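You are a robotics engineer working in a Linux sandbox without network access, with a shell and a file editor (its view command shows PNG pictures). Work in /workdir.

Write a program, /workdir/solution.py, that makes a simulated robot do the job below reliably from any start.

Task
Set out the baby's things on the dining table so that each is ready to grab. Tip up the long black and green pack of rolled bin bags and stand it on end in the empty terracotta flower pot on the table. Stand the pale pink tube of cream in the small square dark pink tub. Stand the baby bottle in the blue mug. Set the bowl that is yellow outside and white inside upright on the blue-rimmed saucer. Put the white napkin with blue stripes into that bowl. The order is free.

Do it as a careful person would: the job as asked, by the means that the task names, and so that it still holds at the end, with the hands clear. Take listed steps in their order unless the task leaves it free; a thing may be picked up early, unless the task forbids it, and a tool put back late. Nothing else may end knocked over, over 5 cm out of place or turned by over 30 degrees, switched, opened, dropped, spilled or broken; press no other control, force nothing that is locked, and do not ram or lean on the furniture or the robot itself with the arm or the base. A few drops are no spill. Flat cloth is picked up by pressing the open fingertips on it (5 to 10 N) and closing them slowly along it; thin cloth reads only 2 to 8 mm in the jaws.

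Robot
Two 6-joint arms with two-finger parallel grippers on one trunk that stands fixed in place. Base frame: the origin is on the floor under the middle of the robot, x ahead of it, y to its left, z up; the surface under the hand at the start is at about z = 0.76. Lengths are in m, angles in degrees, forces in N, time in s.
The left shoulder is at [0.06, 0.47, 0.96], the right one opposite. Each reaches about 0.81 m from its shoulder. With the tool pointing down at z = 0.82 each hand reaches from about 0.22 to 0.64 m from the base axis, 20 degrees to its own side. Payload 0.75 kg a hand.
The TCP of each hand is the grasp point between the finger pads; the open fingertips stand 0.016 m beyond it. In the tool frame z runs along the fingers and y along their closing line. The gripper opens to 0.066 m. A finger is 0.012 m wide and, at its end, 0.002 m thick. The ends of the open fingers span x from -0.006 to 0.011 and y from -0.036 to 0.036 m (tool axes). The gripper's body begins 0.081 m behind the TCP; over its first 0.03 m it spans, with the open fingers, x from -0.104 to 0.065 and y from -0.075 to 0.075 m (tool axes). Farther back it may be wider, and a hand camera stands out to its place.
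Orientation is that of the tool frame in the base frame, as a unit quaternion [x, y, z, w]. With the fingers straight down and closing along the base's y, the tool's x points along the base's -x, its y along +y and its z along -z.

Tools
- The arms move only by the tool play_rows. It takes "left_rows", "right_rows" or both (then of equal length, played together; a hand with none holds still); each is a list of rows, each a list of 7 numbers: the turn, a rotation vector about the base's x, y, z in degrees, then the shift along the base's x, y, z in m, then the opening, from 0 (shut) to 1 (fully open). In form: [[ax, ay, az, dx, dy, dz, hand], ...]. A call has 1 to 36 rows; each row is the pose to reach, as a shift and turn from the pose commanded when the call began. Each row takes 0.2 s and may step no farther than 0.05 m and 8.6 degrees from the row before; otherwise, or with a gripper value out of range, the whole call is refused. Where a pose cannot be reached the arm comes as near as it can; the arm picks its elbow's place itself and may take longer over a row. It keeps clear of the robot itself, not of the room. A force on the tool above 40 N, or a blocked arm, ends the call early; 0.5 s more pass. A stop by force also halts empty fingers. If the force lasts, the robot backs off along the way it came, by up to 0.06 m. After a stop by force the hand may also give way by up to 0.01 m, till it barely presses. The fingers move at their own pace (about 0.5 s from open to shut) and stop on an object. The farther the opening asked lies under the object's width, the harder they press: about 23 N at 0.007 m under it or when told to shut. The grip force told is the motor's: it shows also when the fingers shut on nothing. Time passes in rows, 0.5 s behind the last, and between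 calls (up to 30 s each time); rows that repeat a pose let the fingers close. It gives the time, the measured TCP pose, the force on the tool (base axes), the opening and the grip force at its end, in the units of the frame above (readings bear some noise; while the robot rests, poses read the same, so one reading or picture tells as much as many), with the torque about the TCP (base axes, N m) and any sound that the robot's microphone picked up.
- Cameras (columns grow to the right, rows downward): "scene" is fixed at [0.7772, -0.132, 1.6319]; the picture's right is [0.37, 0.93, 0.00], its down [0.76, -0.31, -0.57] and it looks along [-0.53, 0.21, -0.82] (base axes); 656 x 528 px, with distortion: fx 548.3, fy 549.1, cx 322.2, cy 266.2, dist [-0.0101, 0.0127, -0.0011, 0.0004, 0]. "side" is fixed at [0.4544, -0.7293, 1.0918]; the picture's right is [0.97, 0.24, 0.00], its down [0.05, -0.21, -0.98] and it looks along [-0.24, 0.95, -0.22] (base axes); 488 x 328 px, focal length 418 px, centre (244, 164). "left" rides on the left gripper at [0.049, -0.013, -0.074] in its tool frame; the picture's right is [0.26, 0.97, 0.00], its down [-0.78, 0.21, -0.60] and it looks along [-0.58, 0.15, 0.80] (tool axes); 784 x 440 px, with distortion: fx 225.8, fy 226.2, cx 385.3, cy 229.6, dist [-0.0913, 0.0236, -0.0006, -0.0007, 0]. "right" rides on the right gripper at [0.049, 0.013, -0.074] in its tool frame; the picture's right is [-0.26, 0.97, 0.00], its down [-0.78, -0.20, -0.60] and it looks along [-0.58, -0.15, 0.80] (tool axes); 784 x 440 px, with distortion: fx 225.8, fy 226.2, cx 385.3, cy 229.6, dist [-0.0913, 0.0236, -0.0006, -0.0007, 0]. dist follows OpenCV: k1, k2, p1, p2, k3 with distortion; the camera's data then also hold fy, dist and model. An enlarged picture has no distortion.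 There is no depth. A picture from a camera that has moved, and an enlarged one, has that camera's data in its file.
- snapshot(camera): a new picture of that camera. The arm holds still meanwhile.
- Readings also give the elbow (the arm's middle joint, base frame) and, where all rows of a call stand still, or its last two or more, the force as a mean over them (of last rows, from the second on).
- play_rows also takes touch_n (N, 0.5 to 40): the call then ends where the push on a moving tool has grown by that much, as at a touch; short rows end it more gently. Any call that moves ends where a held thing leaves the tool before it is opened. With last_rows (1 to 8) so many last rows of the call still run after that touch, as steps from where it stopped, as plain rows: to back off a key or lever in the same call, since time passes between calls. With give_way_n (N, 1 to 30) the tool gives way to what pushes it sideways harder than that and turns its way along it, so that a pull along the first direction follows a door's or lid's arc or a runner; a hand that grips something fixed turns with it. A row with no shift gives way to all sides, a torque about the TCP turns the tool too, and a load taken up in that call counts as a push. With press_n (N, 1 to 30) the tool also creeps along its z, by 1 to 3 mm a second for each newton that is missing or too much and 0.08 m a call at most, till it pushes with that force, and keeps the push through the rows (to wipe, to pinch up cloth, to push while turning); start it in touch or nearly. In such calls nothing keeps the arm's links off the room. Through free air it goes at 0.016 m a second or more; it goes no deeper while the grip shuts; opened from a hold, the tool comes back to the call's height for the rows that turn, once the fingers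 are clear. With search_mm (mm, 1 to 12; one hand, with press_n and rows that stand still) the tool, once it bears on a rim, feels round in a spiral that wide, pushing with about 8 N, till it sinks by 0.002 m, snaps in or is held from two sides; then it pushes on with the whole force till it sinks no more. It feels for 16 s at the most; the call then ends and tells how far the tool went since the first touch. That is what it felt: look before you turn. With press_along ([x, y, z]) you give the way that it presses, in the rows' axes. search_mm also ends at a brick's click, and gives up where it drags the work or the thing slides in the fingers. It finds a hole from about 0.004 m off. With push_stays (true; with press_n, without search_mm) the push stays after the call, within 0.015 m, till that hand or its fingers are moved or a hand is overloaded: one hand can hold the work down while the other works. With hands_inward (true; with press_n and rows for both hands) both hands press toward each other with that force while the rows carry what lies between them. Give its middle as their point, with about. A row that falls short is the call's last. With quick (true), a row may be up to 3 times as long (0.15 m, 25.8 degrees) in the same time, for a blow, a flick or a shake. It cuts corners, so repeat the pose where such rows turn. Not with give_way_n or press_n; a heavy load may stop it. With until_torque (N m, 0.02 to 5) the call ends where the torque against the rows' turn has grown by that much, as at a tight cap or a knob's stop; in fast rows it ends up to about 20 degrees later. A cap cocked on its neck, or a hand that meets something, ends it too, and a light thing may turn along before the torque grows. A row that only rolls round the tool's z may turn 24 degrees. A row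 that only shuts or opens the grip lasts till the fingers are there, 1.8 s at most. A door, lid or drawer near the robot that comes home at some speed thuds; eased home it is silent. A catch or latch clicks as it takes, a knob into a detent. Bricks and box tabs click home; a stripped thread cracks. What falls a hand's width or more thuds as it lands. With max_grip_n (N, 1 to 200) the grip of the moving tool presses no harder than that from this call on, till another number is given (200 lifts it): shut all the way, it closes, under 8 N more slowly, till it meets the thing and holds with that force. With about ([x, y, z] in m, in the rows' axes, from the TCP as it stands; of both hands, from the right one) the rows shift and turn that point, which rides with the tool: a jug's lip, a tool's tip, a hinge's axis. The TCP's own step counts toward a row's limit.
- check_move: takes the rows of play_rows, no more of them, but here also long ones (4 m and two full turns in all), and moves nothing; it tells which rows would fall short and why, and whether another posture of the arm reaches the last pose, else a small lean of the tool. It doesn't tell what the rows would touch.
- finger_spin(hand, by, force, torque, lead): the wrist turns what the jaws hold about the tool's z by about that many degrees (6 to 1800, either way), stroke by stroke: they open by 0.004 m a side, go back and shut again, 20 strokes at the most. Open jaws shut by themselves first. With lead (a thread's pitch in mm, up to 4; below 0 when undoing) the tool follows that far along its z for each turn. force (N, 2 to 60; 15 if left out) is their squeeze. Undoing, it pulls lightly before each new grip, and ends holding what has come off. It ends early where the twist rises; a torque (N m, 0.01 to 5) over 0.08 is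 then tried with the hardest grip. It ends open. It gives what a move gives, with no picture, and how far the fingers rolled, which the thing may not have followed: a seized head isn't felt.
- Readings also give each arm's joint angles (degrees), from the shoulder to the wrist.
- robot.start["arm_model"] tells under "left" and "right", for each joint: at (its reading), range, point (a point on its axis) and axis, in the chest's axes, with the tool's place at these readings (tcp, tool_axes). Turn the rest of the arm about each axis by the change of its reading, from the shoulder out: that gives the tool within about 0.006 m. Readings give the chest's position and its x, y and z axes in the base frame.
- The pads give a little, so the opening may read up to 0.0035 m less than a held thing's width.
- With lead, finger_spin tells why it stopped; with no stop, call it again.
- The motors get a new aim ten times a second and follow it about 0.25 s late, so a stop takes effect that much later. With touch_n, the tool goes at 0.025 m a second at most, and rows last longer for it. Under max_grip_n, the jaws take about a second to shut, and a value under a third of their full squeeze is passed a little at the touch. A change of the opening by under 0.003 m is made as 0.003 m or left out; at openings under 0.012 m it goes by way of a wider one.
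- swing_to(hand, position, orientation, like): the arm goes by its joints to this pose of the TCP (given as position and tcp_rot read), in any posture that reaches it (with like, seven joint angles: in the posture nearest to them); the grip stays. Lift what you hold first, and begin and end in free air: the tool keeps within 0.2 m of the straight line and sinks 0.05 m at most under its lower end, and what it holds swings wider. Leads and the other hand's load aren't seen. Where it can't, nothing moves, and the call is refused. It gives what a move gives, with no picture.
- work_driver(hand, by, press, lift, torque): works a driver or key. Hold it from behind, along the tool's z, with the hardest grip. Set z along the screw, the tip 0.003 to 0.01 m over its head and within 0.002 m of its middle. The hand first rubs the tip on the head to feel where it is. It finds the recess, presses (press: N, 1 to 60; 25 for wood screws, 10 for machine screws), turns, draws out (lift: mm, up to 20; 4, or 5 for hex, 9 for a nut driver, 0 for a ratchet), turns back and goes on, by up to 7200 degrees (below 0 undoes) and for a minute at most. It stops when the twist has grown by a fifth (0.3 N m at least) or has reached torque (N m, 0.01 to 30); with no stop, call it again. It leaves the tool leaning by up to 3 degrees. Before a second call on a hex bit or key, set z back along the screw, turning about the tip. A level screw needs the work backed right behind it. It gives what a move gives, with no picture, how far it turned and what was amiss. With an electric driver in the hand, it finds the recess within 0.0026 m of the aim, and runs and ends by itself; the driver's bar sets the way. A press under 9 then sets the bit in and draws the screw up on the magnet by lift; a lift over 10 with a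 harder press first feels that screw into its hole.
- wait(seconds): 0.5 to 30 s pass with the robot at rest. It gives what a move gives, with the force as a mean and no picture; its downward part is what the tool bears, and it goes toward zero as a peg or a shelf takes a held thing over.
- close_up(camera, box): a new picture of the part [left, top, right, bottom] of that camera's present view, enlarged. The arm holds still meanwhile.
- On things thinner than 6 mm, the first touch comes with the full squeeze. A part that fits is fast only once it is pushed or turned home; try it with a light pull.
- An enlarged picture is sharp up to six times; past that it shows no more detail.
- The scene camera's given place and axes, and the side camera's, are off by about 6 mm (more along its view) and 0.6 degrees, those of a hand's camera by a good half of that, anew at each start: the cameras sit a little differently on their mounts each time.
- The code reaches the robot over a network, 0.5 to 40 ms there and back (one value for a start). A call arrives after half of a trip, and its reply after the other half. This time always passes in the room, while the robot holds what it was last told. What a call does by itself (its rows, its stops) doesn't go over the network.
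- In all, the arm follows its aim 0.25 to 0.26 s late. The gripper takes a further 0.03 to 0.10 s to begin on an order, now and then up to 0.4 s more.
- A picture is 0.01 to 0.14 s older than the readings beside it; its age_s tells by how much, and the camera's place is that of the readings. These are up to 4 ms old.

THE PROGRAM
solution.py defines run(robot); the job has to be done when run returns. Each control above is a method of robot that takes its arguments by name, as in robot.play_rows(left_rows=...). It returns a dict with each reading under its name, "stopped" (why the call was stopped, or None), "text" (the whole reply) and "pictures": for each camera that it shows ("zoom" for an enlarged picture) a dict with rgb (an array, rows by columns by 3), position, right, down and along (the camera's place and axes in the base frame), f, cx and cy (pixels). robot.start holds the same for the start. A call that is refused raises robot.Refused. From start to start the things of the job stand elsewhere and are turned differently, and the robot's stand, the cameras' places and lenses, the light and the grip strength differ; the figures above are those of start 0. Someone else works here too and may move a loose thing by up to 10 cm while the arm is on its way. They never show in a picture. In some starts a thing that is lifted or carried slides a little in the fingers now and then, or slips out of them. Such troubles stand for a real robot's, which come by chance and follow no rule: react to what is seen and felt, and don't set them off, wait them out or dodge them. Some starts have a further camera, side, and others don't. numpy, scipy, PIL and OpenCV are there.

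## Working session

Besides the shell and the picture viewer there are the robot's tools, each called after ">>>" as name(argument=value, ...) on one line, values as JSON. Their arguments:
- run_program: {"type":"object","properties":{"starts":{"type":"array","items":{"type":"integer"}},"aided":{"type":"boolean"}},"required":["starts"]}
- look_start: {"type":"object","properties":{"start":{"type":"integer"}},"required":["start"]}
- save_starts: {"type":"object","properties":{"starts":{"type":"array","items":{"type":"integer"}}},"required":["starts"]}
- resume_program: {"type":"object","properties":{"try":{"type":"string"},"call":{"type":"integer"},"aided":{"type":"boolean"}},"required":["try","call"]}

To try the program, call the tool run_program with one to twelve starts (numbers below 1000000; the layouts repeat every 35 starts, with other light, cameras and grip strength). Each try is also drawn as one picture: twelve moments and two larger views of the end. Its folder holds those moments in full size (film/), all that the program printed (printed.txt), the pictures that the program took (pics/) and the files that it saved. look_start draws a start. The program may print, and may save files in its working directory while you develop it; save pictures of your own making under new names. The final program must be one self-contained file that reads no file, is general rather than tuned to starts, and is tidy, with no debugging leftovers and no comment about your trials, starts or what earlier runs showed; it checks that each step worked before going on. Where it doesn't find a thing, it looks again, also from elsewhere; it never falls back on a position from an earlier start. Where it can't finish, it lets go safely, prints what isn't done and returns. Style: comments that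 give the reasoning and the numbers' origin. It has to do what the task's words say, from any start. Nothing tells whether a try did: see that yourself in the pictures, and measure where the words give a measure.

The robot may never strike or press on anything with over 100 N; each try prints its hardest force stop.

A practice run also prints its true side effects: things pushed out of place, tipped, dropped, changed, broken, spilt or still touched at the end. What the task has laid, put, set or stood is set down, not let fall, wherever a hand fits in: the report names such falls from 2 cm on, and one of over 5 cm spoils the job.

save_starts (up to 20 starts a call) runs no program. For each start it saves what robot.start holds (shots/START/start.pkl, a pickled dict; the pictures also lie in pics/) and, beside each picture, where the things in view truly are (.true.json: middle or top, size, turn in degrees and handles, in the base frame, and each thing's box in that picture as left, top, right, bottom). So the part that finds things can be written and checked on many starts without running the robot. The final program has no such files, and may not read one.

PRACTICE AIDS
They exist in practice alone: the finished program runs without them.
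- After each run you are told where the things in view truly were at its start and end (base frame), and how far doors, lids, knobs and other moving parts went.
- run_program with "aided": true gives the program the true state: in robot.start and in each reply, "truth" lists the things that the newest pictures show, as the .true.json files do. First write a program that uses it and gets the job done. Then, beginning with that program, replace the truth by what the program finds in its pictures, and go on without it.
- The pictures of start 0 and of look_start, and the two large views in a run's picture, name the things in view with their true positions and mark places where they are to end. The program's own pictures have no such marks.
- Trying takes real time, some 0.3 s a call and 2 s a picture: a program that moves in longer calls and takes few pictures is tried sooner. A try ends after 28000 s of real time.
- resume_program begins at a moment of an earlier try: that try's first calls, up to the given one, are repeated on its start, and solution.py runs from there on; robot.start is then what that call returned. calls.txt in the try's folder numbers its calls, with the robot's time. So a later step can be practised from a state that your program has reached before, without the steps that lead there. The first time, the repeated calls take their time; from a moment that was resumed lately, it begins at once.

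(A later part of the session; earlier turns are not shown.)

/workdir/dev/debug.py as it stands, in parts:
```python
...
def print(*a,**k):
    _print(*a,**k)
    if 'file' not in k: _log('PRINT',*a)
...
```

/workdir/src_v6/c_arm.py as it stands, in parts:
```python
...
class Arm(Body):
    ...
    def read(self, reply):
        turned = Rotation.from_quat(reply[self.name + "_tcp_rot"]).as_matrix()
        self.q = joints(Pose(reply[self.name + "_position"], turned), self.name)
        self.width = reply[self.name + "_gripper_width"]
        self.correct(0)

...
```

>>> run_program(starts=[137,132,121,124,131], aided=true)

```text
start 137: the program ran to its end; ended at 328 s after 225 calls; force stops 0; side effects: none; picture: runs/037_start137/film.png
truly, at the start (base frame, m): roll of bin bags middle [0.221, 0.173, 0.786], turned -87.0 degrees; flower pot top [0.473, 0.262, 0.767], turned -30.0 degrees; hand cream tube middle [0.337, -0.064, 0.815], turned -151.0 degrees; pink caddy top [0.371, 0.075, 0.764], turned -123.0 degrees; baby bottle middle [0.249, -0.154, 0.842], turned 36.0 degrees; tea mug top [0.507, -0.078, 0.765], turned -49.0 degrees; breakfast bowl middle [0.51, 0.096, 0.793], turned -93.0 degrees; saucer middle [0.27, 0.35, 0.769], turned -90.0 degrees; napkin middle [0.431, 0.421, 0.762], its own corners [[0.347, 0.47, 0.76], [0.347, 0.47, 0.761], [0.346, 0.469, 0.761], [0.347, 0.47, 0.761]], 28% lying open; tea mug middle [0.516, -0.089, 0.805], turned -49.0 degrees; sponge caddy middle [0.371, 0.075, 0.792], turned -123.0 degrees; flower pot middle [0.473, 0.262, 0.814], turned -30.0 degrees; tissue middle [0.375, 0.545, 0.837], its own corners [[0.286, 0.588, 0.828], [0.296, 0.481, 0.837], [0.465, 0.503, 0.828], [0.455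, 0.608, 0.836]], 84% lying open; tissue box middle [0.375, 0.545, 0.794], turned -90.0 degrees; pompom toy middle [0.584, 0.441, 0.79]; charm magnet middle [0.34, 0.694, 1.023], turned 0.0 degrees
truly, at the end (base frame, m): roll of bin bags middle [0.493, 0.276, 0.861], turned -136.0 degrees; flower pot top [0.476, 0.261, 0.767], turned -25.0 degrees; hand cream tube middle [0.374, 0.072, 0.819], turned -141.0 degrees; pink caddy top [0.371, 0.075, 0.764], turned -123.0 degrees; baby bottle middle [0.508, -0.076, 0.854], turned 15.0 degrees; tea mug top [0.508, -0.077, 0.765], turned -49.0 degrees; breakfast bowl middle [0.271, 0.348, 0.8], turned 47.0 degrees; saucer middle [0.27, 0.35, 0.769], turned -90.0 degrees; napkin middle [0.272, 0.357, 0.791], its own corners [[0.303, 0.375, 0.789], [0.271, 0.403, 0.817], [0.308, 0.398, 0.837], [0.311, 0.394, 0.835]], 12% lying open; tissue middle [0.375, 0.545, 0.837], its own corners [[0.286, 0.588, 0.828], [0.296, 0.481, 0.837], [0.465, 0.503, 0.828], [0.455, 0.608, 0.836]], 84% lying open; flower pot middle [0.476, 0.261, 0.814], turned -25.0 degrees; tissue box middle [0.375, 0.545, 0.794], turned -90.0 degrees; charm magnet middle [0.34, 0.694, 1.023], turned 0.0 degrees; sponge caddy middle [0.371, 0.075, 0.792], turned -123.0 degrees; charm magnet middle [0.42, 0.694, 1.017], turned 0.0 degrees
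All five things are set out.

start 132: the program ran to its end; ended at 327 s after 230 calls; force stops 0; side effects: none; picture: runs/037_start132/film.png
truly, at the start (base frame, m): roll of bin bags middle [0.218, 0.122, 0.786], turned -90.0 degrees; flower pot top [0.372, 0.096, 0.767], turned 104.0 degrees; hand cream tube middle [0.246, -0.065, 0.815], turned 93.0 degrees; pink caddy top [0.34, -0.03, 0.764], turned -90.0 degrees; baby bottle middle [0.247, -0.143, 0.842], turned -172.0 degrees; tea mug top [0.375, -0.135, 0.765], turned -172.0 degrees; breakfast bowl middle [0.551, 0.041, 0.793], turned -59.0 degrees; saucer middle [0.27, 0.3, 0.769], turned -90.0 degrees; napkin middle [0.431, 0.371, 0.762], its own corners [[0.347, 0.42, 0.76], [0.347, 0.42, 0.761], [0.346, 0.419, 0.761], [0.347, 0.42, 0.761]], 28% lying open; tea mug middle [0.361, -0.137, 0.805], turned -172.0 degrees; sponge caddy middle [0.34, -0.03, 0.792], turned -90.0 degrees; flower pot middle [0.372, 0.096, 0.814], turned 104.0 degrees; tissue middle [0.375, 0.495, 0.837], its own corners [[0.286, 0.538, 0.828], [0.296, 0.431, 0.837], [0.464, 0.453, 0.828], [0.454, 0.558, 0.836]], 84% lying open; charm magnet middle [0.275, 0.644, 1.042], turned 0.0 degrees; charm magnet middle [0.34, 0.644, 1.023], turned 0.0 degrees; charm magnet middle [0.22, 0.644, 1.023], turned 0.0 degrees
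truly, at the end (base frame, m): roll of bin bags middle [0.348, 0.09, 0.86], turned 13.0 degrees; flower pot top [0.372, 0.096, 0.767], turned 103.0 degrees; hand cream tube middle [0.341, -0.032, 0.819], turned 97.0 degrees; baby bottle middle [0.376, -0.135, 0.854], turned -171.0 degrees; tea mug top [0.375, -0.135, 0.765], turned -172.0 degrees; breakfast bowl middle [0.271, 0.299, 0.8], turned -111.0 degrees; saucer middle [0.27, 0.3, 0.769], turned -90.0 degrees; napkin middle [0.27, 0.316, 0.793], its own corners [[0.295, 0.345, 0.799], [0.298, 0.327, 0.786], [0.304, 0.341, 0.806], [0.291, 0.35, 0.844]], 10% lying open; charm magnet middle [0.22, 0.644, 1.023], turned 0.0 degrees; charm magnet middle [0.275, 0.644, 1.042], turned 0.0 degrees; tissue middle [0.375, 0.495, 0.837], its own corners [[0.286, 0.538, 0.828], [0.296, 0.431, 0.837], [0.464, 0.453, 0.828], [0.454, 0.558, 0.836]], 84% lying open; charm magnet middle [0.34, 0.644, 1.023], turned 0.0 degrees; tea mug middle [0.361, -0.137, 0.805], turned -172.0 degrees; tissue box middle [0.375, 0.495, 0.794], turned -90.0 degrees; flower pot middle [0.372, 0.096, 0.814], turned 103.0 degrees; tea towel middle [0.238, 0.706, 1.124], its own corners [[0.139, 0.643, 1.121], [0.146, 0.643, 1.123], [0.144, 0.645, 1.123], [0.143, 0.656, 1.126]], 27% lying open
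All five things are set out.

start 121: the program ran to its end; ended at 267 s after 206 calls; force stops 0; side effects: none; picture: runs/037_start121/film.png
truly, at the start (base frame, m): roll of bin bags middle [0.349, 0.106, 0.786], turned 128.0 degrees; hand cream tube middle [0.355, -0.13, 0.815], turned -87.0 degrees; pink caddy top [0.388, -0.053, 0.764], turned 87.0 degrees; baby bottle middle [0.292, -0.084, 0.842], turned -110.0 degrees; tea mug top [0.42, -0.15, 0.765], turned -90.0 degrees; breakfast bowl middle [0.581, -0.054, 0.793], turned 119.0 degrees; saucer middle [0.323, 0.347, 0.769], turned -88.0 degrees; napkin middle [0.481, 0.371, 0.762], its own corners [[0.397, 0.42, 0.76], [0.397, 0.42, 0.761], [0.396, 0.419, 0.761], [0.397, 0.42, 0.761]], 28% lying open; tea mug middle [0.42, -0.164, 0.805], turned -90.0 degrees; sponge caddy middle [0.388, -0.053, 0.792], turned 87.0 degrees; flower pot middle [0.54, 0.133, 0.814], turned -161.0 degrees; tissue middle [0.425, 0.495, 0.837], its own corners [[0.336, 0.538, 0.828], [0.346, 0.431, 0.837], [0.514, 0.453, 0.828], [0.504, 0.558, 0.836]], 84% lying open; tissue box middle [0.425, 0.495, 0.794], turned -90.0 degrees
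truly, at the end (base frame, m): roll of bin bags middle [0.516, 0.125, 0.86], turned -160.0 degrees; flower pot top [0.54, 0.133, 0.767], turned -161.0 degrees; hand cream tube middle [0.388, -0.051, 0.819], turned -153.0 degrees; baby bottle middle [0.42, -0.148, 0.854], turned -118.0 degrees; tea mug top [0.42, -0.15, 0.765], turned -90.0 degrees; breakfast bowl middle [0.326, 0.346, 0.8], turned -52.0 degrees; saucer middle [0.323, 0.347, 0.769], turned -88.0 degrees; napkin middle [0.334, 0.341, 0.796], its own corners [[0.324, 0.375, 0.774], [0.349, 0.348, 0.775], [0.268, 0.314, 0.842], [0.296, 0.359, 0.79]], 13% lying open; charm magnet middle [0.27, 0.644, 1.023], turned 0.0 degrees; charm magnet middle [0.325, 0.644, 1.042], turned 0.0 degrees; tissue middle [0.425, 0.495, 0.837], its own corners [[0.336, 0.538, 0.828], [0.346, 0.431, 0.837], [0.514, 0.453, 0.828], [0.504, 0.558, 0.836]], 84% lying open; charm magnet middle [0.39, 0.644, 1.023], turned 0.0 degrees; tea mug middle [0.42, -0.164, 0.805], turned -90.0 degrees; tissue box middle [0.425, 0.495, 0.794], turned -90.0 degrees; charm magnet middle [0.47, 0.644, 1.017], turned 0.0 degrees
All five things are set out.

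start 124: the program ran to its end; ended at 316 s after 219 calls; force stops 0; side effects: none; picture: runs/037_start124/film.png
truly, at the start (base frame, m): roll of bin bags middle [0.223, 0.094, 0.786], turned 87.0 degrees; flower pot top [0.376, 0.171, 0.767], turned -94.0 degrees; hand cream tube middle [0.304, -0.045, 0.815], turned 4.0 degrees; pink caddy top [0.359, 0.032, 0.764], turned -111.0 degrees; baby bottle middle [0.231, -0.136, 0.842], turned -30.0 degrees; tea mug top [0.422, -0.112, 0.765], turned 10.0 degrees; breakfast bowl middle [0.538, 0.138, 0.793], turned -107.0 degrees; saucer middle [0.257, 0.349, 0.769], turned 176.0 degrees; napkin middle [0.431, 0.421, 0.762], its own corners [[0.347, 0.47, 0.76], [0.347, 0.47, 0.761], [0.346, 0.469, 0.761], [0.347, 0.47, 0.761]], 28% lying open; flower pot middle [0.376, 0.171, 0.814], turned -94.0 degrees; tea mug middle [0.436, -0.11, 0.805], turned 10.0 degrees; sponge caddy middle [0.359, 0.032, 0.792], turned -111.0 degrees; tissue middle [0.375, 0.545, 0.837], its own corners [[0.286, 0.588, 0.828], [0.296, 0.481, 0.837], [0.465, 0.503, 0.828], [0.455, 0.608, 0.836]], 84% lying open; tissue box middle [0.375, 0.545, 0.794], turned -90.0 degrees; pompom toy middle [0.584, 0.441, 0.79]
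truly, at the end (base frame, m): roll of bin bags middle [0.39, 0.153, 0.861], turned 126.0 degrees; flower pot top [0.376, 0.171, 0.767], turned -95.0 degrees; hand cream tube middle [0.364, 0.032, 0.819], turned 7.0 degrees; pink caddy top [0.362, 0.031, 0.764], turned -112.0 degrees; baby bottle middle [0.423, -0.11, 0.854], turned -52.0 degrees; tea mug top [0.422, -0.112, 0.765], turned 10.0 degrees; breakfast bowl middle [0.262, 0.346, 0.8], turned 168.0 degrees; saucer middle [0.257, 0.349, 0.769], turned 176.0 degrees; napkin middle [0.27, 0.339, 0.792], its own corners [[0.309, 0.366, 0.799], [0.306, 0.362, 0.796], [0.291, 0.389, 0.802], [0.265, 0.383, 0.784]], 11% lying open; flower pot middle [0.376, 0.171, 0.814], turned -95.0 degrees; charm magnet middle [0.22, 0.694, 1.023], turned 0.0 degrees; tissue middle [0.375, 0.545, 0.837], its own corners [[0.286, 0.588, 0.828], [0.296, 0.481, 0.837], [0.465, 0.503, 0.828], [0.455, 0.608, 0.836]], 84% lying open; charm magnet middle [0.275, 0.694, 1.042], turned 0.0 degrees; tissue box middle [0.375, 0.545, 0.794], turned -90.0 degrees; charm magnet middle [0.34, 0.694, 1.023], turned 0.0 degrees; tea mug middle [0.436, -0.109, 0.805], turned 10.0 degrees
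All five things are set out.

start 131: the program ran to its end; ended at 424 s after 307 calls; force stops 0; side effects: none; picture: runs/037_start131/film.png
truly, at the start (base frame, m): roll of bin bags middle [0.277, 0.098, 0.786], turned -92.0 degrees; flower pot top [0.388, 0.122, 0.767], turned -8.0 degrees; hand cream tube middle [0.335, -0.142, 0.815], turned -1.0 degrees; pink caddy top [0.414, -0.041, 0.764], turned -175.0 degrees; baby bottle middle [0.306, -0.206, 0.842], turned 36.0 degrees; tea mug top [0.46, -0.207, 0.765], turned 97.0 degrees; breakfast bowl middle [0.547, -0.009, 0.793], turned 84.0 degrees; saucer middle [0.32, 0.3, 0.769], turned -90.0 degrees; napkin middle [0.481, 0.371, 0.762], its own corners [[0.397, 0.42, 0.76], [0.397, 0.42, 0.761], [0.396, 0.419, 0.761], [0.397, 0.42, 0.761]], 28% lying open; flower pot middle [0.388, 0.122, 0.814], turned -8.0 degrees; tea mug middle [0.458, -0.193, 0.805], turned 97.0 degrees; sponge caddy middle [0.414, -0.041, 0.792], turned -175.0 degrees; tissue middle [0.425, 0.495, 0.837], its own corners [[0.336, 0.538, 0.828], [0.346, 0.431, 0.837], [0.514, 0.453, 0.828], [0.505, 0.558, 0.836]], 84% lying open; tissue box middle [0.425, 0.495, 0.794], turned -90.0 degrees
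truly, at the end (base frame, m): roll of bin bags middle [0.392, 0.147, 0.86], turned 82.0 degrees; flower pot top [0.389, 0.122, 0.767], turned -7.0 degrees; hand cream tube middle [0.416, -0.039, 0.819], turned 117.0 degrees; pink caddy top [0.414, -0.041, 0.764], turned -175.0 degrees; baby bottle middle [0.461, -0.205, 0.854], turned 26.0 degrees; tea mug top [0.46, -0.207, 0.765], turned 97.0 degrees; breakfast bowl middle [0.32, 0.299, 0.8], turned -3.0 degrees; saucer middle [0.32, 0.3, 0.769], turned -90.0 degrees; napkin middle [0.324, 0.306, 0.792], its own corners [[0.351, 0.307, 0.783], [0.36, 0.302, 0.787], [0.338, 0.356, 0.836], [0.356, 0.343, 0.834]], 12% lying open; charm magnet middle [0.27, 0.644, 1.023], turned 0.0 degrees; charm magnet middle [0.325, 0.644, 1.042], turned 0.0 degrees; tissue middle [0.425, 0.495, 0.837], its own corners [[0.336, 0.538, 0.828], [0.346, 0.431, 0.837], [0.514, 0.453, 0.828], [0.505, 0.558, 0.836]], 84% lying open; flower pot middle [0.389, 0.122, 0.814], turned -7.0 degrees; charm magnet middle [0.39, 0.644, 1.023], turned 0.0 degrees; tea towel middle [0.288, 0.706, 1.124], its own corners [[0.189, 0.643, 1.121], [0.196, 0.643, 1.123], [0.194, 0.645, 1.123], [0.193, 0.656, 1.126]], 27% lying open; tissue box middle [0.425, 0.495, 0.794], turned -90.0 degrees
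Trouble: stopped in row 14 (left hand): the held thing left the tool; the commanded pose is now the measured one
All five things are set out.
```

```bash
cd /workdir && for s in 137 132 124; do echo "=== $s"; python3 - <<EOF
import re
L=open('runs/037_start$s/log.txt').read().splitlines()
on=False
for l in L:
    if 'PLAN' in l: on='PLAN pack' in l
    if on:
        l=re.sub(r'np.float64|array','',l); l=re.sub(r'\s+',' ',l); l=re.sub(r'\[ ','[',l)
        print(l[:230])
EOF
done
```

```text
=== 137
109.1 #88 PLAN pack left cost 363.2 (([-0. , 0.3, -100. ]), ([0., 0., 143.]), ([-70.7, 0. , -70.7]), (0.066))
128.1 #90 move right to [170. -320. 1060.] tilt 0 len 413 top 1060 err [0.3 -0.3 0.1] [0.4 -0.5 4. ] w 66.1
136.0 #92 move left to [263.5 167.1 872.1] tilt 40 len 266 top 1069 err [0.6 -0.1 0.2] [-0.4 0.9 -1.1] w 66.1
136.0 #95 look 16 left hand by [-1.5 -1. 0.7] [3.7 -4.4 11.5] shift [-4. 1. 0.] | tube* err [-0. 0.5 -0. ] tilt 0/0 z 0.819 | bottle* err [-0. -0.1 -0.5] tilt 1/1 z 0.854 sup tube 0.74/23 sup bottle 0.89/53
138.4 #96 move left to [266.7 167.3 838.7] tilt 44 len 44 top 882 err [-0.3 -0.4 0.1] [1.4 0.4 -0.8] w 60.0
138.4 #99 look 17 left hand by [0.4 0.9 0. ] [1. -0.9 -3.7] shift [-4. 0. 0.] | tube* err [-0.5 0.5 0.1] tilt 0/0 z 0.819 | bottle* err [-0.1 0. -0.4] tilt 1/1 z 0.854 sup tube 0.76/25 sup bottle 0.88/53
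140.6 #100 move left to [245.5 165.8 817.7] tilt 43 len 29 top 834 err [0.4 0.7 0.2] [-1.7 1.4 -3.9] w 60.0
140.6 #103 seek pack 0.53 2.9s kept
140.6 #103 look 18 left hand by [0.4 0.4 -0.4] [-2.4 0.7 -1.3] shift [-4. 0. 0.] | tube* err [-0.6 0.3 0.2] tilt 0/0 z 0.819 | bottle* err [-0.1 0. -0.5] tilt 1/1 z 0.854 sup tube 0.79/29 sup bottle 0.90/53
145.5 #104 move left to [224.8 164.9 795.6] tilt 44 len 24 top 813 err [-0.1 -0.5 -0.4] [0.9 -0.6 4. ] w 59.7
146.7 #105 move left to [224.8 164.9 795.6] tilt 44 len 4 top 800 err [-0.5 -0.2 0.2] [1.2 -0.5 3.8] w 59.4
147.8 #106 move left to [224.8 164.9 795.6] tilt 44 len 4 top 799 err [-0.4 -0.3 0.4] [1.3 -0.5 3.5] w 58.6
149.7 #107 width 0 -> 49.6 force 12.1 hand moved [0.3 -0.5 -2.9]
152.4 #108 move left to [274.8 164.9 796.6] tilt 44 len 48 top 797 err [-0. 0.8 -0.4] [-6.9 -2.2 -0.3] w 49.3
153.8 #109 move left to [274.8 164.9 796.6] tilt 44 len 7 top 797 err [-0.1 0.4 -0.2] [-2. -1.3 -0.5] w 49.3
155.5 #110 width 60 -> 57.7 force 0.1 hand moved [-0.8 -0.3 2.9]
157.6 #111 move left to [313.7 165.7 842. ] tilt 44 len 60 top 842 err [0.3 -1.3 0.6] [7.7 3.2 -3.8] w 60.3
157.6 #114 look 19 left hand by [0.3 1.1 -0. ] [-1.3 5.6 -3.8] shift [-4. 0. 0.] | tube* err [-0.3 0.3 0.2] tilt 1/0 z 0.819 | bottle* err [-0.1 0. -0.4] tilt 1/1 z 0.854 sup tube 0.95/19 sup bottle 0.89/53
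157.6 #114 PLAN pack left cost 7.0 (([-8.7, -0.1, -99.6]), ([0., 0., 143.]), ([-70.4, -6.2, -70.7]), (0.066))
169.2 #116 move left to [264.3 220.4 876.8] tilt 5 len 84 top 877 err [-0.3 0.4 -0.3] [-0. 0.1 1.5] w 60.3
169.2 #119 seek tissue box 0.19 0.4s kept
169.2 #119 seek pack 0.53 2.9s kept
169.2 #119 look 20 left hand by [-0.1 -0.7 -0.7] [0.4 -0.9 1.4] shift [-3. 0. 0.] | tube* err [-0.1 0.5 -1.9] tilt 0/0 z 0.819 | bottle* err [-0.2 -0.1 -0.5] tilt 1/1 z 0.854 sup tube 0.64/21 sup bottle 0.90/53
174.7 #120 move left to [268.1 219.9 846.5] tilt 7 len 33 top 880 err [-0.3 -0.3 -0.1] [-0.4 0.4 2.1] w 66.1
174.7 #123 seek tissue box 0.21 0.3s kept
174.7 #123 seek pack 0.52 3.3s kept
174.7 #123 look 21 left hand by [0.1 -0.1 0. ] [0. 0.1 -1. ] shift [-3. 0. 0.] | tube* err [0. 0.6 -2.3] tilt 0/0 z 0.819 | bottle* err [-0.1 -0.1 -0.4] tilt 1/1 z 0.854 sup tube 0.76/27 sup bottle 0.90/53
180.6 #124 move left to [266. 219.7 816.5] tilt 9 len 31 top 848 err [0.1 0.1 0.3] [-0.5 0.7 -0.2] w 66.1
180.6 #127 seek pack 0.53 3.1s kept
180.6 #127 look 22 left hand by [0. -0.1 0.1] [0. 0.1 -0.4] shift [-2. 0. 0.] | tube* err [0. 0.4 -2. ] tilt 1/0 z 0.819 | bottle* err [-0.5 -0.2 -0.4] tilt 1/1 z 0.854 sup tube 0.69/24 sup bottle 0.90/53
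185.9 #128 move left to [261.7 219.6 786.8] tilt 9 len 29 top 816 err [-0.5 0.1 -0.3] [0.1 -0.7 0.4] w 66.1
188.6 #129 width 0 -> 47.3 force 6.2 hand moved [-0.8 0.3 -1.5]
192.1 #130 move left to [261.7 219.6 891.1] tilt 21 len 104 top 891 err [-0.1 -0.2 -0.5] [1.3 -1.1 0.3] w 47.0
193.2 #131 move left to [261.7 219.6 891.1] tilt 21 len 2 top 891 err [0.4 -0. -0.1] [0.8 0.1 1. ] w 46.7
194.4 #132 width 0 -> 46.7 force 32.2 hand moved [-0.1 2.3 -0.9]
194.4 #135 look 23 left hand by [-0.3 -0.3 -0.2] [0.5 -0.1 -1.4] shift [-3. -0. 0.] | tube* err [0. 0.8 -2. ] tilt 0/0 z 0.819 | bottle* err [-0.2 -0.1 -0.4] tilt 1/1 z 0.854 | pack* err [-1.5 0.1 2.8] tilt 27/64 z 0.848 sup tube 
202.2 #137 move left to [490.1 293.8 1027. ] tilt 39 len 416 top 1055 err [-0.4 0.3 -0.2] [0.1 -0.5 -1.8] w 46.4
202.2 #140 look 24 left hand by [-0.1 -0.4 -0.3] [0.1 -3.2 -0.4] shift [-3. 0. 0.] | tube* err [-0.5 0.5 -1.6] tilt 1/0 z 0.819 | bottle* err [-0.4 -0.2 -0.4] tilt 1/1 z 0.854 | pack* err [-5.8 -5.3 1.6] tilt 14/82 z 0.977 sup tub
204.3 #141 move left to [492. 295.8 1021.6] tilt 43 len 7 top 1025 err [-0.3 -0.1 -0. ] [0. -1.6 -0.6] w 46.4
204.3 #144 look 25 left hand by [0.1 0. 0. ] [-0.1 0.2 -0.1] shift [-2. 0. 0.] | tube* err [-0.4 0.6 -1.4] tilt 1/0 z 0.819 | bottle* err [-0.5 -0.2 -0.4] tilt 1/1 z 0.854 | pack* err [-5.6 -5. -0.1] tilt 9/86 z 0.973 sup tube 0.7
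206.8 #145 move left to [491.8 295.7 994.7] tilt 43 len 26 top 1021 err [0.2 -0. 0.1] [-0.5 0.5 0.3] w 46.4
206.8 #148 look 26 left hand by [-0.1 -0. 0.1] [0.3 0. -0.5] shift [-3. 0. 0.] | tube* err [-0. 0.5 -1.4] tilt 1/0 z 0.819 | bottle* err [-0.2 -0.3 -0.4] tilt 1/1 z 0.854 | pack* err [-5.8 -5.3 -0.4] tilt 9/86 z 0.947 sup tube 0.7
210.8 #149 move left to [491.8 295.8 912.7] tilt 43 len 82 top 995 err [-0. -0.2 -0.1] [-2.1 1.5 1. ] w 46.4
212.3 #150 move left to [491.8 295.8 905.7] tilt 43 len 8 top 914 err [0.2 0.2 -0.2] [-0.3 0.6 2.3] w 46.4
213.4 #151 move left to [491.8 295.8 905.7] tilt 43 len 2 top 908 err [0.1 0.1 -0.5] [1.4 -0.4 2. ] w 46.4
215.1 #152 width 66 -> 66.1 force 0.1 hand moved [1.1 -1. -2.3]
217.3 #153 move left to [474.2 258.8 949.3] tilt 43 len 60 top 949 err [1.1 0.9 -0.1] [0.2 0.4 -5.6] w 66.1
217.3 #156 look 27 left hand by [-0. 0.3 0.1] [0.4 1. -1.2] shift [-3. 0. 0.] | tube* err [-0.1 0.3 -1.3] tilt 1/0 z 0.819 | bottle* err [-0.3 -0.5 -0.4] tilt 1/1 z 0.854 | pack* err [1.5 -1. -1.6] tilt 14/77 z 0.861 sup tube 0.81
=== 132
109.8 #92 PLAN pack left cost 363.3 (([0. , -1.6, -100. ]), ([0., 0., 143.]), ([-70.7, 0. , -70.7]), (0.066))
130.2 #94 move right to [170. -320. 1060.] tilt 0 len 345 top 1060 err [-0.1 -0.7 -0.2] [-1.5 -0.5 2.7] w 65.9
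138.3 #96 move left to [251.2 175.3 873.4] tilt 34 len 251 top 1062 err [0.2 -0.6 0.2] [-0.2 1.2 -0.2] w 66.0
138.3 #99 look 17 left hand by [-1.2 -0. 0.2] [0.4 -2.5 4.2] shift [-0. 3. 0.] | tube* err [0. -0. 0.2] tilt 0/0 z 0.819 | bottle* err [-0.1 0.3 -0.1] tilt 1/1 z 0.854 sup tube 0.96/28 sup bottle 0.94/54
140.6 #100 move left to [252.2 175.1 843.7] tilt 33 len 34 top 877 err [-0.1 0.2 -0. ] [-1.6 -1.2 0.3] w 60.0
140.6 #103 look 18 left hand by [0.1 0.3 -0.1] [-0.4 0.1 -1.9] shift [0. 3. 0.] | tube* err [0. -0.1 0.2] tilt 0/0 z 0.819 | bottle* err [-0.1 0.2 -0.1] tilt 1/1 z 0.854 sup tube 0.97/28 sup bottle 0.94/54
142.8 #104 move left to [236.6 167. 818.3] tilt 34 len 28 top 842 err [0.1 -0. -0.2] [1.4 1. -0.2] w 60.0
142.8 #107 look 19 left hand by [0.1 0. -0. ] [-0.5 0.2 -1. ] shift [0. 3. 0.] | tube* err [0. -0.2 0.2] tilt 0/0 z 0.819 | bottle* err [-0.1 0.1 -0.1] tilt 1/1 z 0.854 sup tube 0.97/28 sup bottle 0.94/54
145.0 #108 move left to [221.8 158.5 793.4] tilt 33 len 30 top 817 err [-0. 0.3 0.1] [-0.8 0.3 -0.1] w 60.0
146.9 #109 width 0 -> 49.1 force 12.6 hand moved [-0.1 0. -0.3]
149.9 #110 move left to [271.8 178.5 794.4] tilt 33 len 55 top 794 err [0.7 0.1 -0.3] [-1.5 -1.3 -2.5] w 49.1
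151.0 #111 move left to [271.8 178.5 794.4] tilt 33 len 3 top 794 err [0.2 0.3 0.1] [-0.4 1.1 -1.9] w 49.0
152.5 #112 width 60 -> 60.0 force 0.1 hand moved [-0.5 -0.3 2. ]
154.6 #113 move left to [292.1 204.8 844.5] tilt 34 len 60 top 844 err [-0.2 -0. 0.3] [1.1 -0.6 -0.7] w 60.0
154.6 #116 look 20 left hand by [0.1 0.2 0.7] [1.3 0.7 -0. ] shift [1. 3. 0.] | tube* err [-0.7 -0.2 0.2] tilt 0/0 z 0.819 | bottle* err [-0.8 0.1 -0.1] tilt 1/1 z 0.854 sup tube 0.97/28 sup bottle 0.92/54
154.6 #116 PLAN pack left cost 9.6 (([-7.7, -4.3, -99.6]), ([0., 0., 143.]), ([-70.4, -6.2, -70.7]), (0.066))
166.4 #118 move left to [267.7 194.3 873. ] tilt 5 len 80 top 885 err [0.1 0.5 -0.1] [-1.5 -1. -2.6] w 60.0
166.4 #121 look 21 left hand by [0.1 0.3 -0.4] [-0.3 -0.5 -0.1] shift [1. 3. 0.] | tube* err [-0.5 -0.3 0.1] tilt 0/0 z 0.819 | bottle* err [-0.7 0. -0.1] tilt 1/1 z 0.854 sup tube 0.85/42 sup bottle 0.85/73
168.8 #122 move left to [269.6 195.6 842.8] tilt 6 len 28 top 870 err [-0.3 -0.5 -0.2] [2.4 0.9 5.1] w 66.0
168.8 #125 seek pack 0.54 3.2s kept
168.8 #125 look 22 left hand by [0. 0.2 -0.1] [-0.1 -0.6 -0.1] shift [0. 3. 0.] | tube* err [-0.4 -0.3 0.1] tilt 0/0 z 0.819 | bottle* err [-0.5 0. -0.1] tilt 1/1 z 0.854 sup tube 0.89/40 sup bottle 0.85/63
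174.3 #126 move left to [267.2 194.1 813. ] tilt 7 len 35 top 848 err [-0.4 0.1 0.1] [-1.5 2.2 -0.2] w 66.0
174.3 #129 seek pack 0.54 3.2s kept
174.3 #129 look 23 left hand by [-0. -0. 0.] [0.1 0.3 1. ] shift [0. 3. 0.] | tube* err [-0.5 -0.3 0.1] tilt 0/0 z 0.819 | bottle* err [-0.6 0.1 -0.1] tilt 1/1 z 0.854 sup tube 0.92/35 sup bottle 0.92/54
179.8 #130 move left to [263.6 192.5 783.2] tilt 6 len 31 top 814 err [0.2 0.3 0.2] [0.2 0.3 -1.4] w 66.0
182.6 #131 width 0 -> 46.4 force 8.3 hand moved [-0. -0.4 -1.4]
186.1 #132 move left to [263.6 192.5 887.7] tilt 20 len 104 top 888 err [-0.2 0.1 0.2] [-0.5 -2.7 0.1] w 46.2
187.2 #133 move left to [263.6 192.5 887.7] tilt 20 len 3 top 888 err [0.1 -0.2 -0.4] [1.5 -0.7 0.2] w 46.2
188.3 #134 width 0 -> 45.8 force 20.5 hand moved [-0.1 0.3 -0.1]
188.3 #137 look 24 left hand by [0.1 0.4 0.1] [0.4 0.8 0.2] shift [-0. 3. 0.] | tube* err [0. -0.3 0.1] tilt 0/0 z 0.819 | bottle* err [-0.1 0. -0.1] tilt 1/1 z 0.854 | pack* err [-2.9 -0. -4.3] tilt 18/70 z 0.851 sup tube 0.91/33
197.9 #139 move left to [352.1 90.4 1030. ] tilt 46 len 321 top 1058 err [-0.4 0.1 -0.8] [-1.2 0.6 -1.9] w 45.8
197.9 #142 look 25 left hand by [0.3 -0.5 0.3] [-2.9 -1.1 1.6] shift [-0. 3. 0.] | tube* err [0.1 -0.3 0.1] tilt 0/0 z 0.819 | bottle* err [-0.1 0.1 -0.1] tilt 1/1 z 0.854 | pack* err [-0.2 -0.3 -2. ] tilt 13/103 z 0.985 sup tube 
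200.1 #143 move left to [352.5 92.2 1020.8] tilt 43 len 10 top 1030 err [0. -0.2 0.5] [1.1 0.9 0.7] w 45.8
200.1 #146 look 26 left hand by [-0.1 -0.2 -0. ] [0.4 -0.5 0.4] shift [0. 3. 0.] | tube* err [-0.4 -0.2 0.1] tilt 0/0 z 0.819 | bottle* err [-0.6 0.1 -0.1] tilt 1/1 z 0.854 | pack* err [0.4 -0.7 -2.1] tilt 10/99 z 0.978 sup tube 0
202.7 #147 move left to [352.8 92. 993.2] tilt 42 len 29 top 1022 err [0.5 0.5 0.2] [0.3 1.5 -5. ] w 45.8
203.8 #148 move left to [352.8 92. 993.2] tilt 42 len 5 top 993 err [0.3 0. -0.3] [-1.3 -1.5 -2.2] w 45.8
203.8 #151 look 27 left hand by [0.1 0.1 0.1] [0. 0.5 -0.4] shift [0. 3. 0.] | tube* err [-0.1 -0.2 0.1] tilt 0/0 z 0.819 | bottle* err [-0.5 0.2 -0.1] tilt 1/1 z 0.854 | pack* err [0.1 -0.4 -1.5] tilt 8/98 z 0.946 sup tube 0.97/2
207.6 #152 move left to [353. 91.8 911.3] tilt 43 len 79 top 991 err [-0.6 -0.1 -0.2] [-1.5 1.4 6.6] w 45.8
209.3 #153 move left to [353. 91.8 904.3] tilt 43 len 14 top 918 err [-0.5 -0.1 0.4] [0.9 1.3 1.1] w 45.8
210.5 #154 move left to [353. 91.8 904.3] tilt 43 len 2 top 905 err [0.1 -0.3 0.1] [1.2 -0.2 1.4] w 45.8
212.0 #155 width 66 -> 66.0 force 0.2 hand moved [-0.5 -0.6 0.2]
214.1 #156 move left to [315.5 75.4 949.5] tilt 43 len 60 top 949 err [0.8 -0.3 0.2] [0.9 -0.3 -4.8] w 66.0
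214.1 #159 look 28 left hand by [-0. 0.1 0. ] [1.2 0.1 -0.9] shift [0. 3. 0.] | tube* err [-0.2 -0.2 0.1] tilt 0/0 z 0.819 | bottle* err [-0.3 0.2 -0. ] tilt 1/1 z 0.854 | pack* err [0.2 -0.9 -1.8] tilt 11/101 z 0.860 sup tube 0.9
=== 124
111.9 #87 PLAN pack left cost 257.6 (([-17.4, 0.7, -98.5]), ([0., 0., 143.]), ([-69.6, -12.3, -70.7]), (0.066))
130.2 #88 move right to [170. -320. 1060.] tilt 0 len 339 top 1060 err [1.2 -1.6 -0.1] [1.7 -0.6 15.8] w 65.6
137.8 #90 move left to [253.5 89.4 881.4] tilt 25 len 307 top 1062 err [0.3 -0.2 0.4] [1.6 -0.2 -0.7] w 65.6
137.8 #93 seek pack 0.44 3.0s kept
137.8 #93 look 16 left hand by [0.7 -0.2 -0.1] [0.4 2.7 -1.9] shift [2. 5. 0.] | tube* err [-0.1 -0.5 0.1] tilt 0/0 z 0.819 | bottle* err [-1.1 0. -1.1] tilt 2/2 z 0.854 sup tube 0.97/24 sup bottle 0.79/54
143.1 #94 move left to [254.1 88.4 850.9] tilt 26 len 28 top 879 err [0.1 -0.3 -0.1] [-0.6 1. -0.6] w 59.5
143.1 #97 seek pack 0.38 3.0s kept
143.1 #97 look 17 left hand by [0.2 0.1 -0.1] [-0.4 0.6 -0.8] shift [2. 5. 0.] | tube* err [-0.1 -0.5 0.1] tilt 0/0 z 0.819 | bottle* err [-1.3 -0. -1.2] tilt 2/2 z 0.854 sup tube 1.00/19 sup bottle 0.82/54
148.4 #98 move left to [242. 89.4 823.7] tilt 26 len 28 top 850 err [-0. 0.1 -0.2] [-0.1 0.1 -0.8] w 59.5
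148.4 #101 seek pack 0.29 2.9s kept
148.4 #101 look 18 left hand by [-0. -0. 0.] [0.2 -0.5 -0.5] shift [2. 5. 0.] | tube* err [-0.1 -0.5 0.1] tilt 0/0 z 0.819 | bottle* err [-1.2 -0. -1.2] tilt 2/2 z 0.854 sup tube 1.00/13 sup bottle 0.80/54
153.7 #102 move left to [228.1 89.6 796.4] tilt 28 len 29 top 822 err [-0. 0.1 0.3] [-0.6 0.7 0.7] w 59.5
156.0 #103 width 0 -> 49.0 force 13.1 hand moved [-0.7 -0.2 -0.5]
158.3 #104 move left to [258.1 109.6 797.4] tilt 28 len 37 top 797 err [-0.2 0.3 0.1] [-0.3 -1.2 -0.7] w 49.0
160.9 #105 width 60 -> 59.8 force 0.1 hand moved [-0.1 0.2 0.2]
163.1 #106 move left to [285.3 101.9 849.7] tilt 28 len 60 top 850 err [0.6 0.2 0. ] [0.7 0.3 -4.5] w 60.2
163.1 #109 look 19 left hand by [-0.1 -0.1 0.2] [1.4 0.3 0.3] shift [3. 5. 0.] | tube* err [-0.1 -0.3 0.2] tilt 1/0 z 0.819 | bottle* err [-1.1 -0.1 -1.3] tilt 2/2 z 0.854 sup tube 0.88/14 sup bottle 0.84/54
163.1 #109 PLAN pack left cost 18.3 (([-16.9, 4. , -98.5]), ([0., 0., 133.]), ([-69.6, 12.3, -70.7]), (0.066))
168.2 #110 move left to [256.3 80.1 875.4] tilt 10 len 119 top 904 err [-0.2 -0.5 -0.5] [0.1 -0.8 4.1] w 60.2
168.2 #113 look 20 left hand by [-0.5 0. 0.2] [-0.7 -2.1 2.6] shift [3. 5. 0.] | tube* err [0.2 0. 0.2] tilt 0/0 z 0.819 | bottle* err [-1.2 -0. -1.3] tilt 2/2 z 0.854 sup tube 0.96/36 sup bottle 0.86/53
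170.9 #114 move left to [257.6 79.1 844.8] tilt 12 len 37 top 882 err [-0.3 -0.2 -0.1] [-0.1 0.6 1.5] w 66.0
170.9 #117 look 21 left hand by [0.1 0.1 -0.1] [-0.7 0.3 -0.6] shift [3. 5. 0.] | tube* err [0.1 -0. -0. ] tilt 0/0 z 0.819 | bottle* err [-1.4 0. -1.3] tilt 2/2 z 0.854 sup tube 1.00/22 sup bottle 0.85/53
173.3 #118 move left to [250.2 81.1 816. ] tilt 10 len 30 top 846 err [0.3 0.5 0.3] [1.7 0.7 -0.4] w 66.0
173.3 #121 look 22 left hand by [-0.1 -0.1 0.2] [0.6 -0.2 0.7] shift [2. 5. 0.] | tube* err [0. -0.1 0. ] tilt 0/0 z 0.819 | bottle* err [-1.4 -0. -1.3] tilt 2/2 z 0.854 sup tube 1.00/14 sup bottle 0.84/54
175.6 #122 move left to [245.7 82.3 787.1] tilt 9 len 30 top 816 err [-0.1 -0.1 0.1] [-1.1 0.6 0.3] w 66.0
178.4 #123 width 0 -> 47.9 force 5.4 hand moved [-0.5 0.7 -1.5]
182.2 #124 move left to [245.7 82.3 885.6] tilt 21 len 99 top 886 err [0.6 0.5 -0.1] [0.5 -1.2 -5. ] w 46.2
183.5 #125 move left to [245.7 82.3 885.6] tilt 21 len 5 top 886 err [0. 0. 0.2] [0.8 -0.2 0.4] w 46.2
184.6 #126 width 0 -> 45.9 force 32.0 hand moved [-0.4 0. 0.2]
184.6 #129 look 23 left hand by [-0.1 0.1 -0.2] [-1. -1.1 1.5] shift [2. 5. 0.] | tube* err [0.1 0.1 -0.1] tilt 0/0 z 0.819 | bottle* err [-1.4 -0. -1.3] tilt 2/2 z 0.854 | pack* err [-3.6 -0.7 -4. ] tilt 20/67 z 0.851 sup tube 0.
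192.1 #131 move left to [396.9 142.1 1026.2] tilt 31 len 351 top 1054 err [-0.3 -0.3 0.5] [0.2 0.5 5.2] w 45.9
192.1 #134 seek pack 0.54 0.5s kept
192.1 #134 look 24 left hand by [0.1 -0.1 -0. ] [0.8 -0.1 -1.2] shift [2. 5. 0.] | tube* err [0.1 0.1 -0.2] tilt 1/0 z 0.819 | bottle* err [-1. -0. -1.1] tilt 2/2 z 0.854 | pack* err [-1. -0.7 -4.7] tilt 11/79 z 0.991 sup tube 0.8
194.9 #135 move left to [396.5 141.4 1018.4] tilt 34 len 12 top 1030 err [0.7 -0. -0.2] [-0. 0.1 -1.4] w 45.9
194.9 #138 look 25 left hand by [-0. 0.1 0. ] [-0. -0.2 0.1] shift [2. 5. -0.] | tube* err [0.1 0.2 -0.3] tilt 1/0 z 0.819 | bottle* err [-0.8 -0. -1. ] tilt 2/2 z 0.854 | pack* err [-0.1 -0.4 -3.5] tilt 10/80 z 0.978 sup tube 0.7
197.6 #139 move left to [396.5 141.2 990.1] tilt 34 len 27 top 1017 err [-0.2 -0.3 0.3] [-0.7 1.2 2. ] w 45.9
198.8 #140 move left to [396.5 141.2 990.1] tilt 34 len 2 top 992 err [-0.1 0.1 0.1] [-0.6 0.4 -1.1] w 45.9
198.8 #143 look 26 left hand by [0. -0. -0.1] [-0.2 -0.3 0.3] shift [2. 5. 0.] | tube* err [0.1 0. -0.2] tilt 1/0 z 0.819 | bottle* err [-0.9 0. -1.1] tilt 2/2 z 0.854 | pack* err [0.4 -0.4 -3.9] tilt 9/81 z 0.950 sup tube 0.86/41
202.9 #144 move left to [396.2 141.2 908.4] tilt 34 len 81 top 989 err [-0. -0.1 -0.2] [-1.5 0.8 -0.2] w 45.9
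204.3 #145 move left to [396.2 141.2 901.4] tilt 34 len 7 top 908 err [-0.1 0. 0.2] [-0.8 0.8 1. ] w 45.9
206.7 #146 width 66 -> 66.0 force 0.0 hand moved [0.2 0.5 -0.2]
208.8 #147 move left to [384.2 174. 952. ] tilt 34 len 60 top 952 err [-0.5 0.3 0.1] [0.8 -3.5 1.3] w 66.0
208.8 #150 look 27 left hand by [-0. -0. 0.] [0.4 0.3 0. ] shift [2. 5. 0.] | tube* err [0.4 0. -0.4] tilt 1/0 z 0.819 | bottle* err [-0.9 -0.2 -1.2] tilt 2/2 z 0.854 | pack* err [-4.6 2.1 0.7] tilt 15/80 z 0.861 sup tube 0.82/43 
```

```bash
cd /workdir && ls shots | tr '\n' ' '; cat dev/P.py; echo ----; cat dev/p3.py; echo ---; ls -t dev | head -20; nproc
```

```text
0 1 10 100001 1003 11 12 12345 13 14 15 154321 16 17 18 19 2 20 21 22 23 23456 234567 24 2417 25 26 27 28 29 3 30 300010 31 32 33 34 35 36 37 38 39 4 412399 48211 5 500000 5521 587654 6 60 64 650123 7 765432 77777 8 876543 9 912345 9876 999999 import glob
for _f in sorted(glob.glob('/workdir/src/[a-z]_*.py')): exec(compile(open(_f).read(),_f,'exec'))
import pickle,json,time
np.set_printoptions(precision=2,suppress=True,linewidth=200)
NAMES={'roll of bin bags':'pack','flower pot':'pot','hand cream tube':'tube','sponge caddy':'tub','baby bottle':'bottle','tea mug':'mug','breakfast bowl':'bowl','saucer':'saucer','tissue box':'tissue box'}
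def truth_things(T):
    out={}
    for t in T:
        if t['name'] in NAMES and 'centre' in t:
            n=NAMES[t['name']]; x,y=t['centre'][:2]
            if n=='mug': x-=.0143*np.cos(np.radians(t['yaw'])); y-=.0143*np.sin(np.radians(t['yaw']))
            out[n]=Body(resting(n,n=='pack',x,y,t['yaw']+90*(n=='tissue box')),n)
    return out
def start_truth(i):
    T={}
    for c in('left','right','side','scene'): T.update(truth_things(json.load(open(f'shots/{i}/pics/000_{c}.true.json'))['things']))
    return T
def mid(t): return t.pose.apply(np.array([0,0,HEIGHT[t.name]/2]))
def draw(view,things,k=1,match=True):
    im=cv2.resize(np.clip(view.rgb[...,::-1]*(0.5+0.5*view.free[...,None]),0,255).astype(np.uint8),None,fx=k,fy=k,interpolation=cv2.INTER_CUBIC)
    for t in traces([view],things,things):
        off,fits=t.match(3)
        for u,o,f,sc in zip(t.uv,off,fits,t.scale):
            cv2.circle(im,tuple((((u+.5)*k-.5)*16).astype(int).tolist()),16,(0,255,0) if f>.3 and abs(o)<1.3+.8*sc else (0,0,255),-1,cv2.LINE_AA,4)
    return im
class _R:
    def snapshot(s,camera): return s.start
def saved_world(i):
    things,cams,arms=pickle.load(open('view/worlds.pkl','rb'))[i]
    r=_R(); r.start=pickle.load(open(f'shots/{i}/start.pkl','rb')); w=World.__new__(World); w.robot=r
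    w.things={n:Body(Pose(*v),n) for n,v in things.items()}; w.cameras=[Body(Pose(*v),n) for n,v in zip(('scene','side'),cams)]
    w.arms={s:Arm(r,s) for s in arms}
    for s,a in w.arms.items(): a.correct(arms[s][0]); a.mount=Pose(*arms[s][1:])
    return w,[w.view(b) for b in w.cameras+list(w.arms.values())]
----
import sys; sys.path.insert(0,'dev')
from P import *; from top2 import top; from sheet import sheet
ims=[]
for i in (17,1,5,19):
    T=start_truth(i)
    for n in('tube','bottle'): T[n].place=seat(n,T[JOBS[n][0]],0)
    room=Room([t for t in T.values() if t is not T['pack']]); pk=T['pack']
    d,g=plan_drag(pk,room); ex=[(d.grasp(pk).apply(p),(0,0,255)) for p in fingers(.06)+HAND_BODY[:1]]; ims.append(top(T.values(),ex,k=620))
    pk.place=g*d.grasp(pk).inv()*pk.pose
    taken,held,_,_=ch=grips('pack',True)
    for side,f,w,these,cost in taking_costs(pk,room,ch):
        if side=='left':
            for k,c in list(zip(these,cost))[:3]:
                path=tipping(pk,f,taken[k],held[k]); print(i,'%.1f'%c,room.cost(side,path,hand_skin(w)).round(0),np.degrees(joints(path,side)[:,4]).round(0))
    p=plan_move(pk,T['pot'],room); ims.append(top(T.values(),[(p.grasp(pk).apply(q),(0,0,255)) for q in fingers(.066)+HAND_BODY[:1]],k=620))
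sheet(ims,4,'view/s1.png')
---
sheet.py
ends.py
debug.py
h2.py
x_noside.py
h1.py
x_lean.py
x_rel.py
sub.py
mc.py
p2.py
q2.py
x_cal.py
q1.py
x_probe.py
x_drop.py
q0.py
x_stretch.py
f1.py
m2.py
2
```

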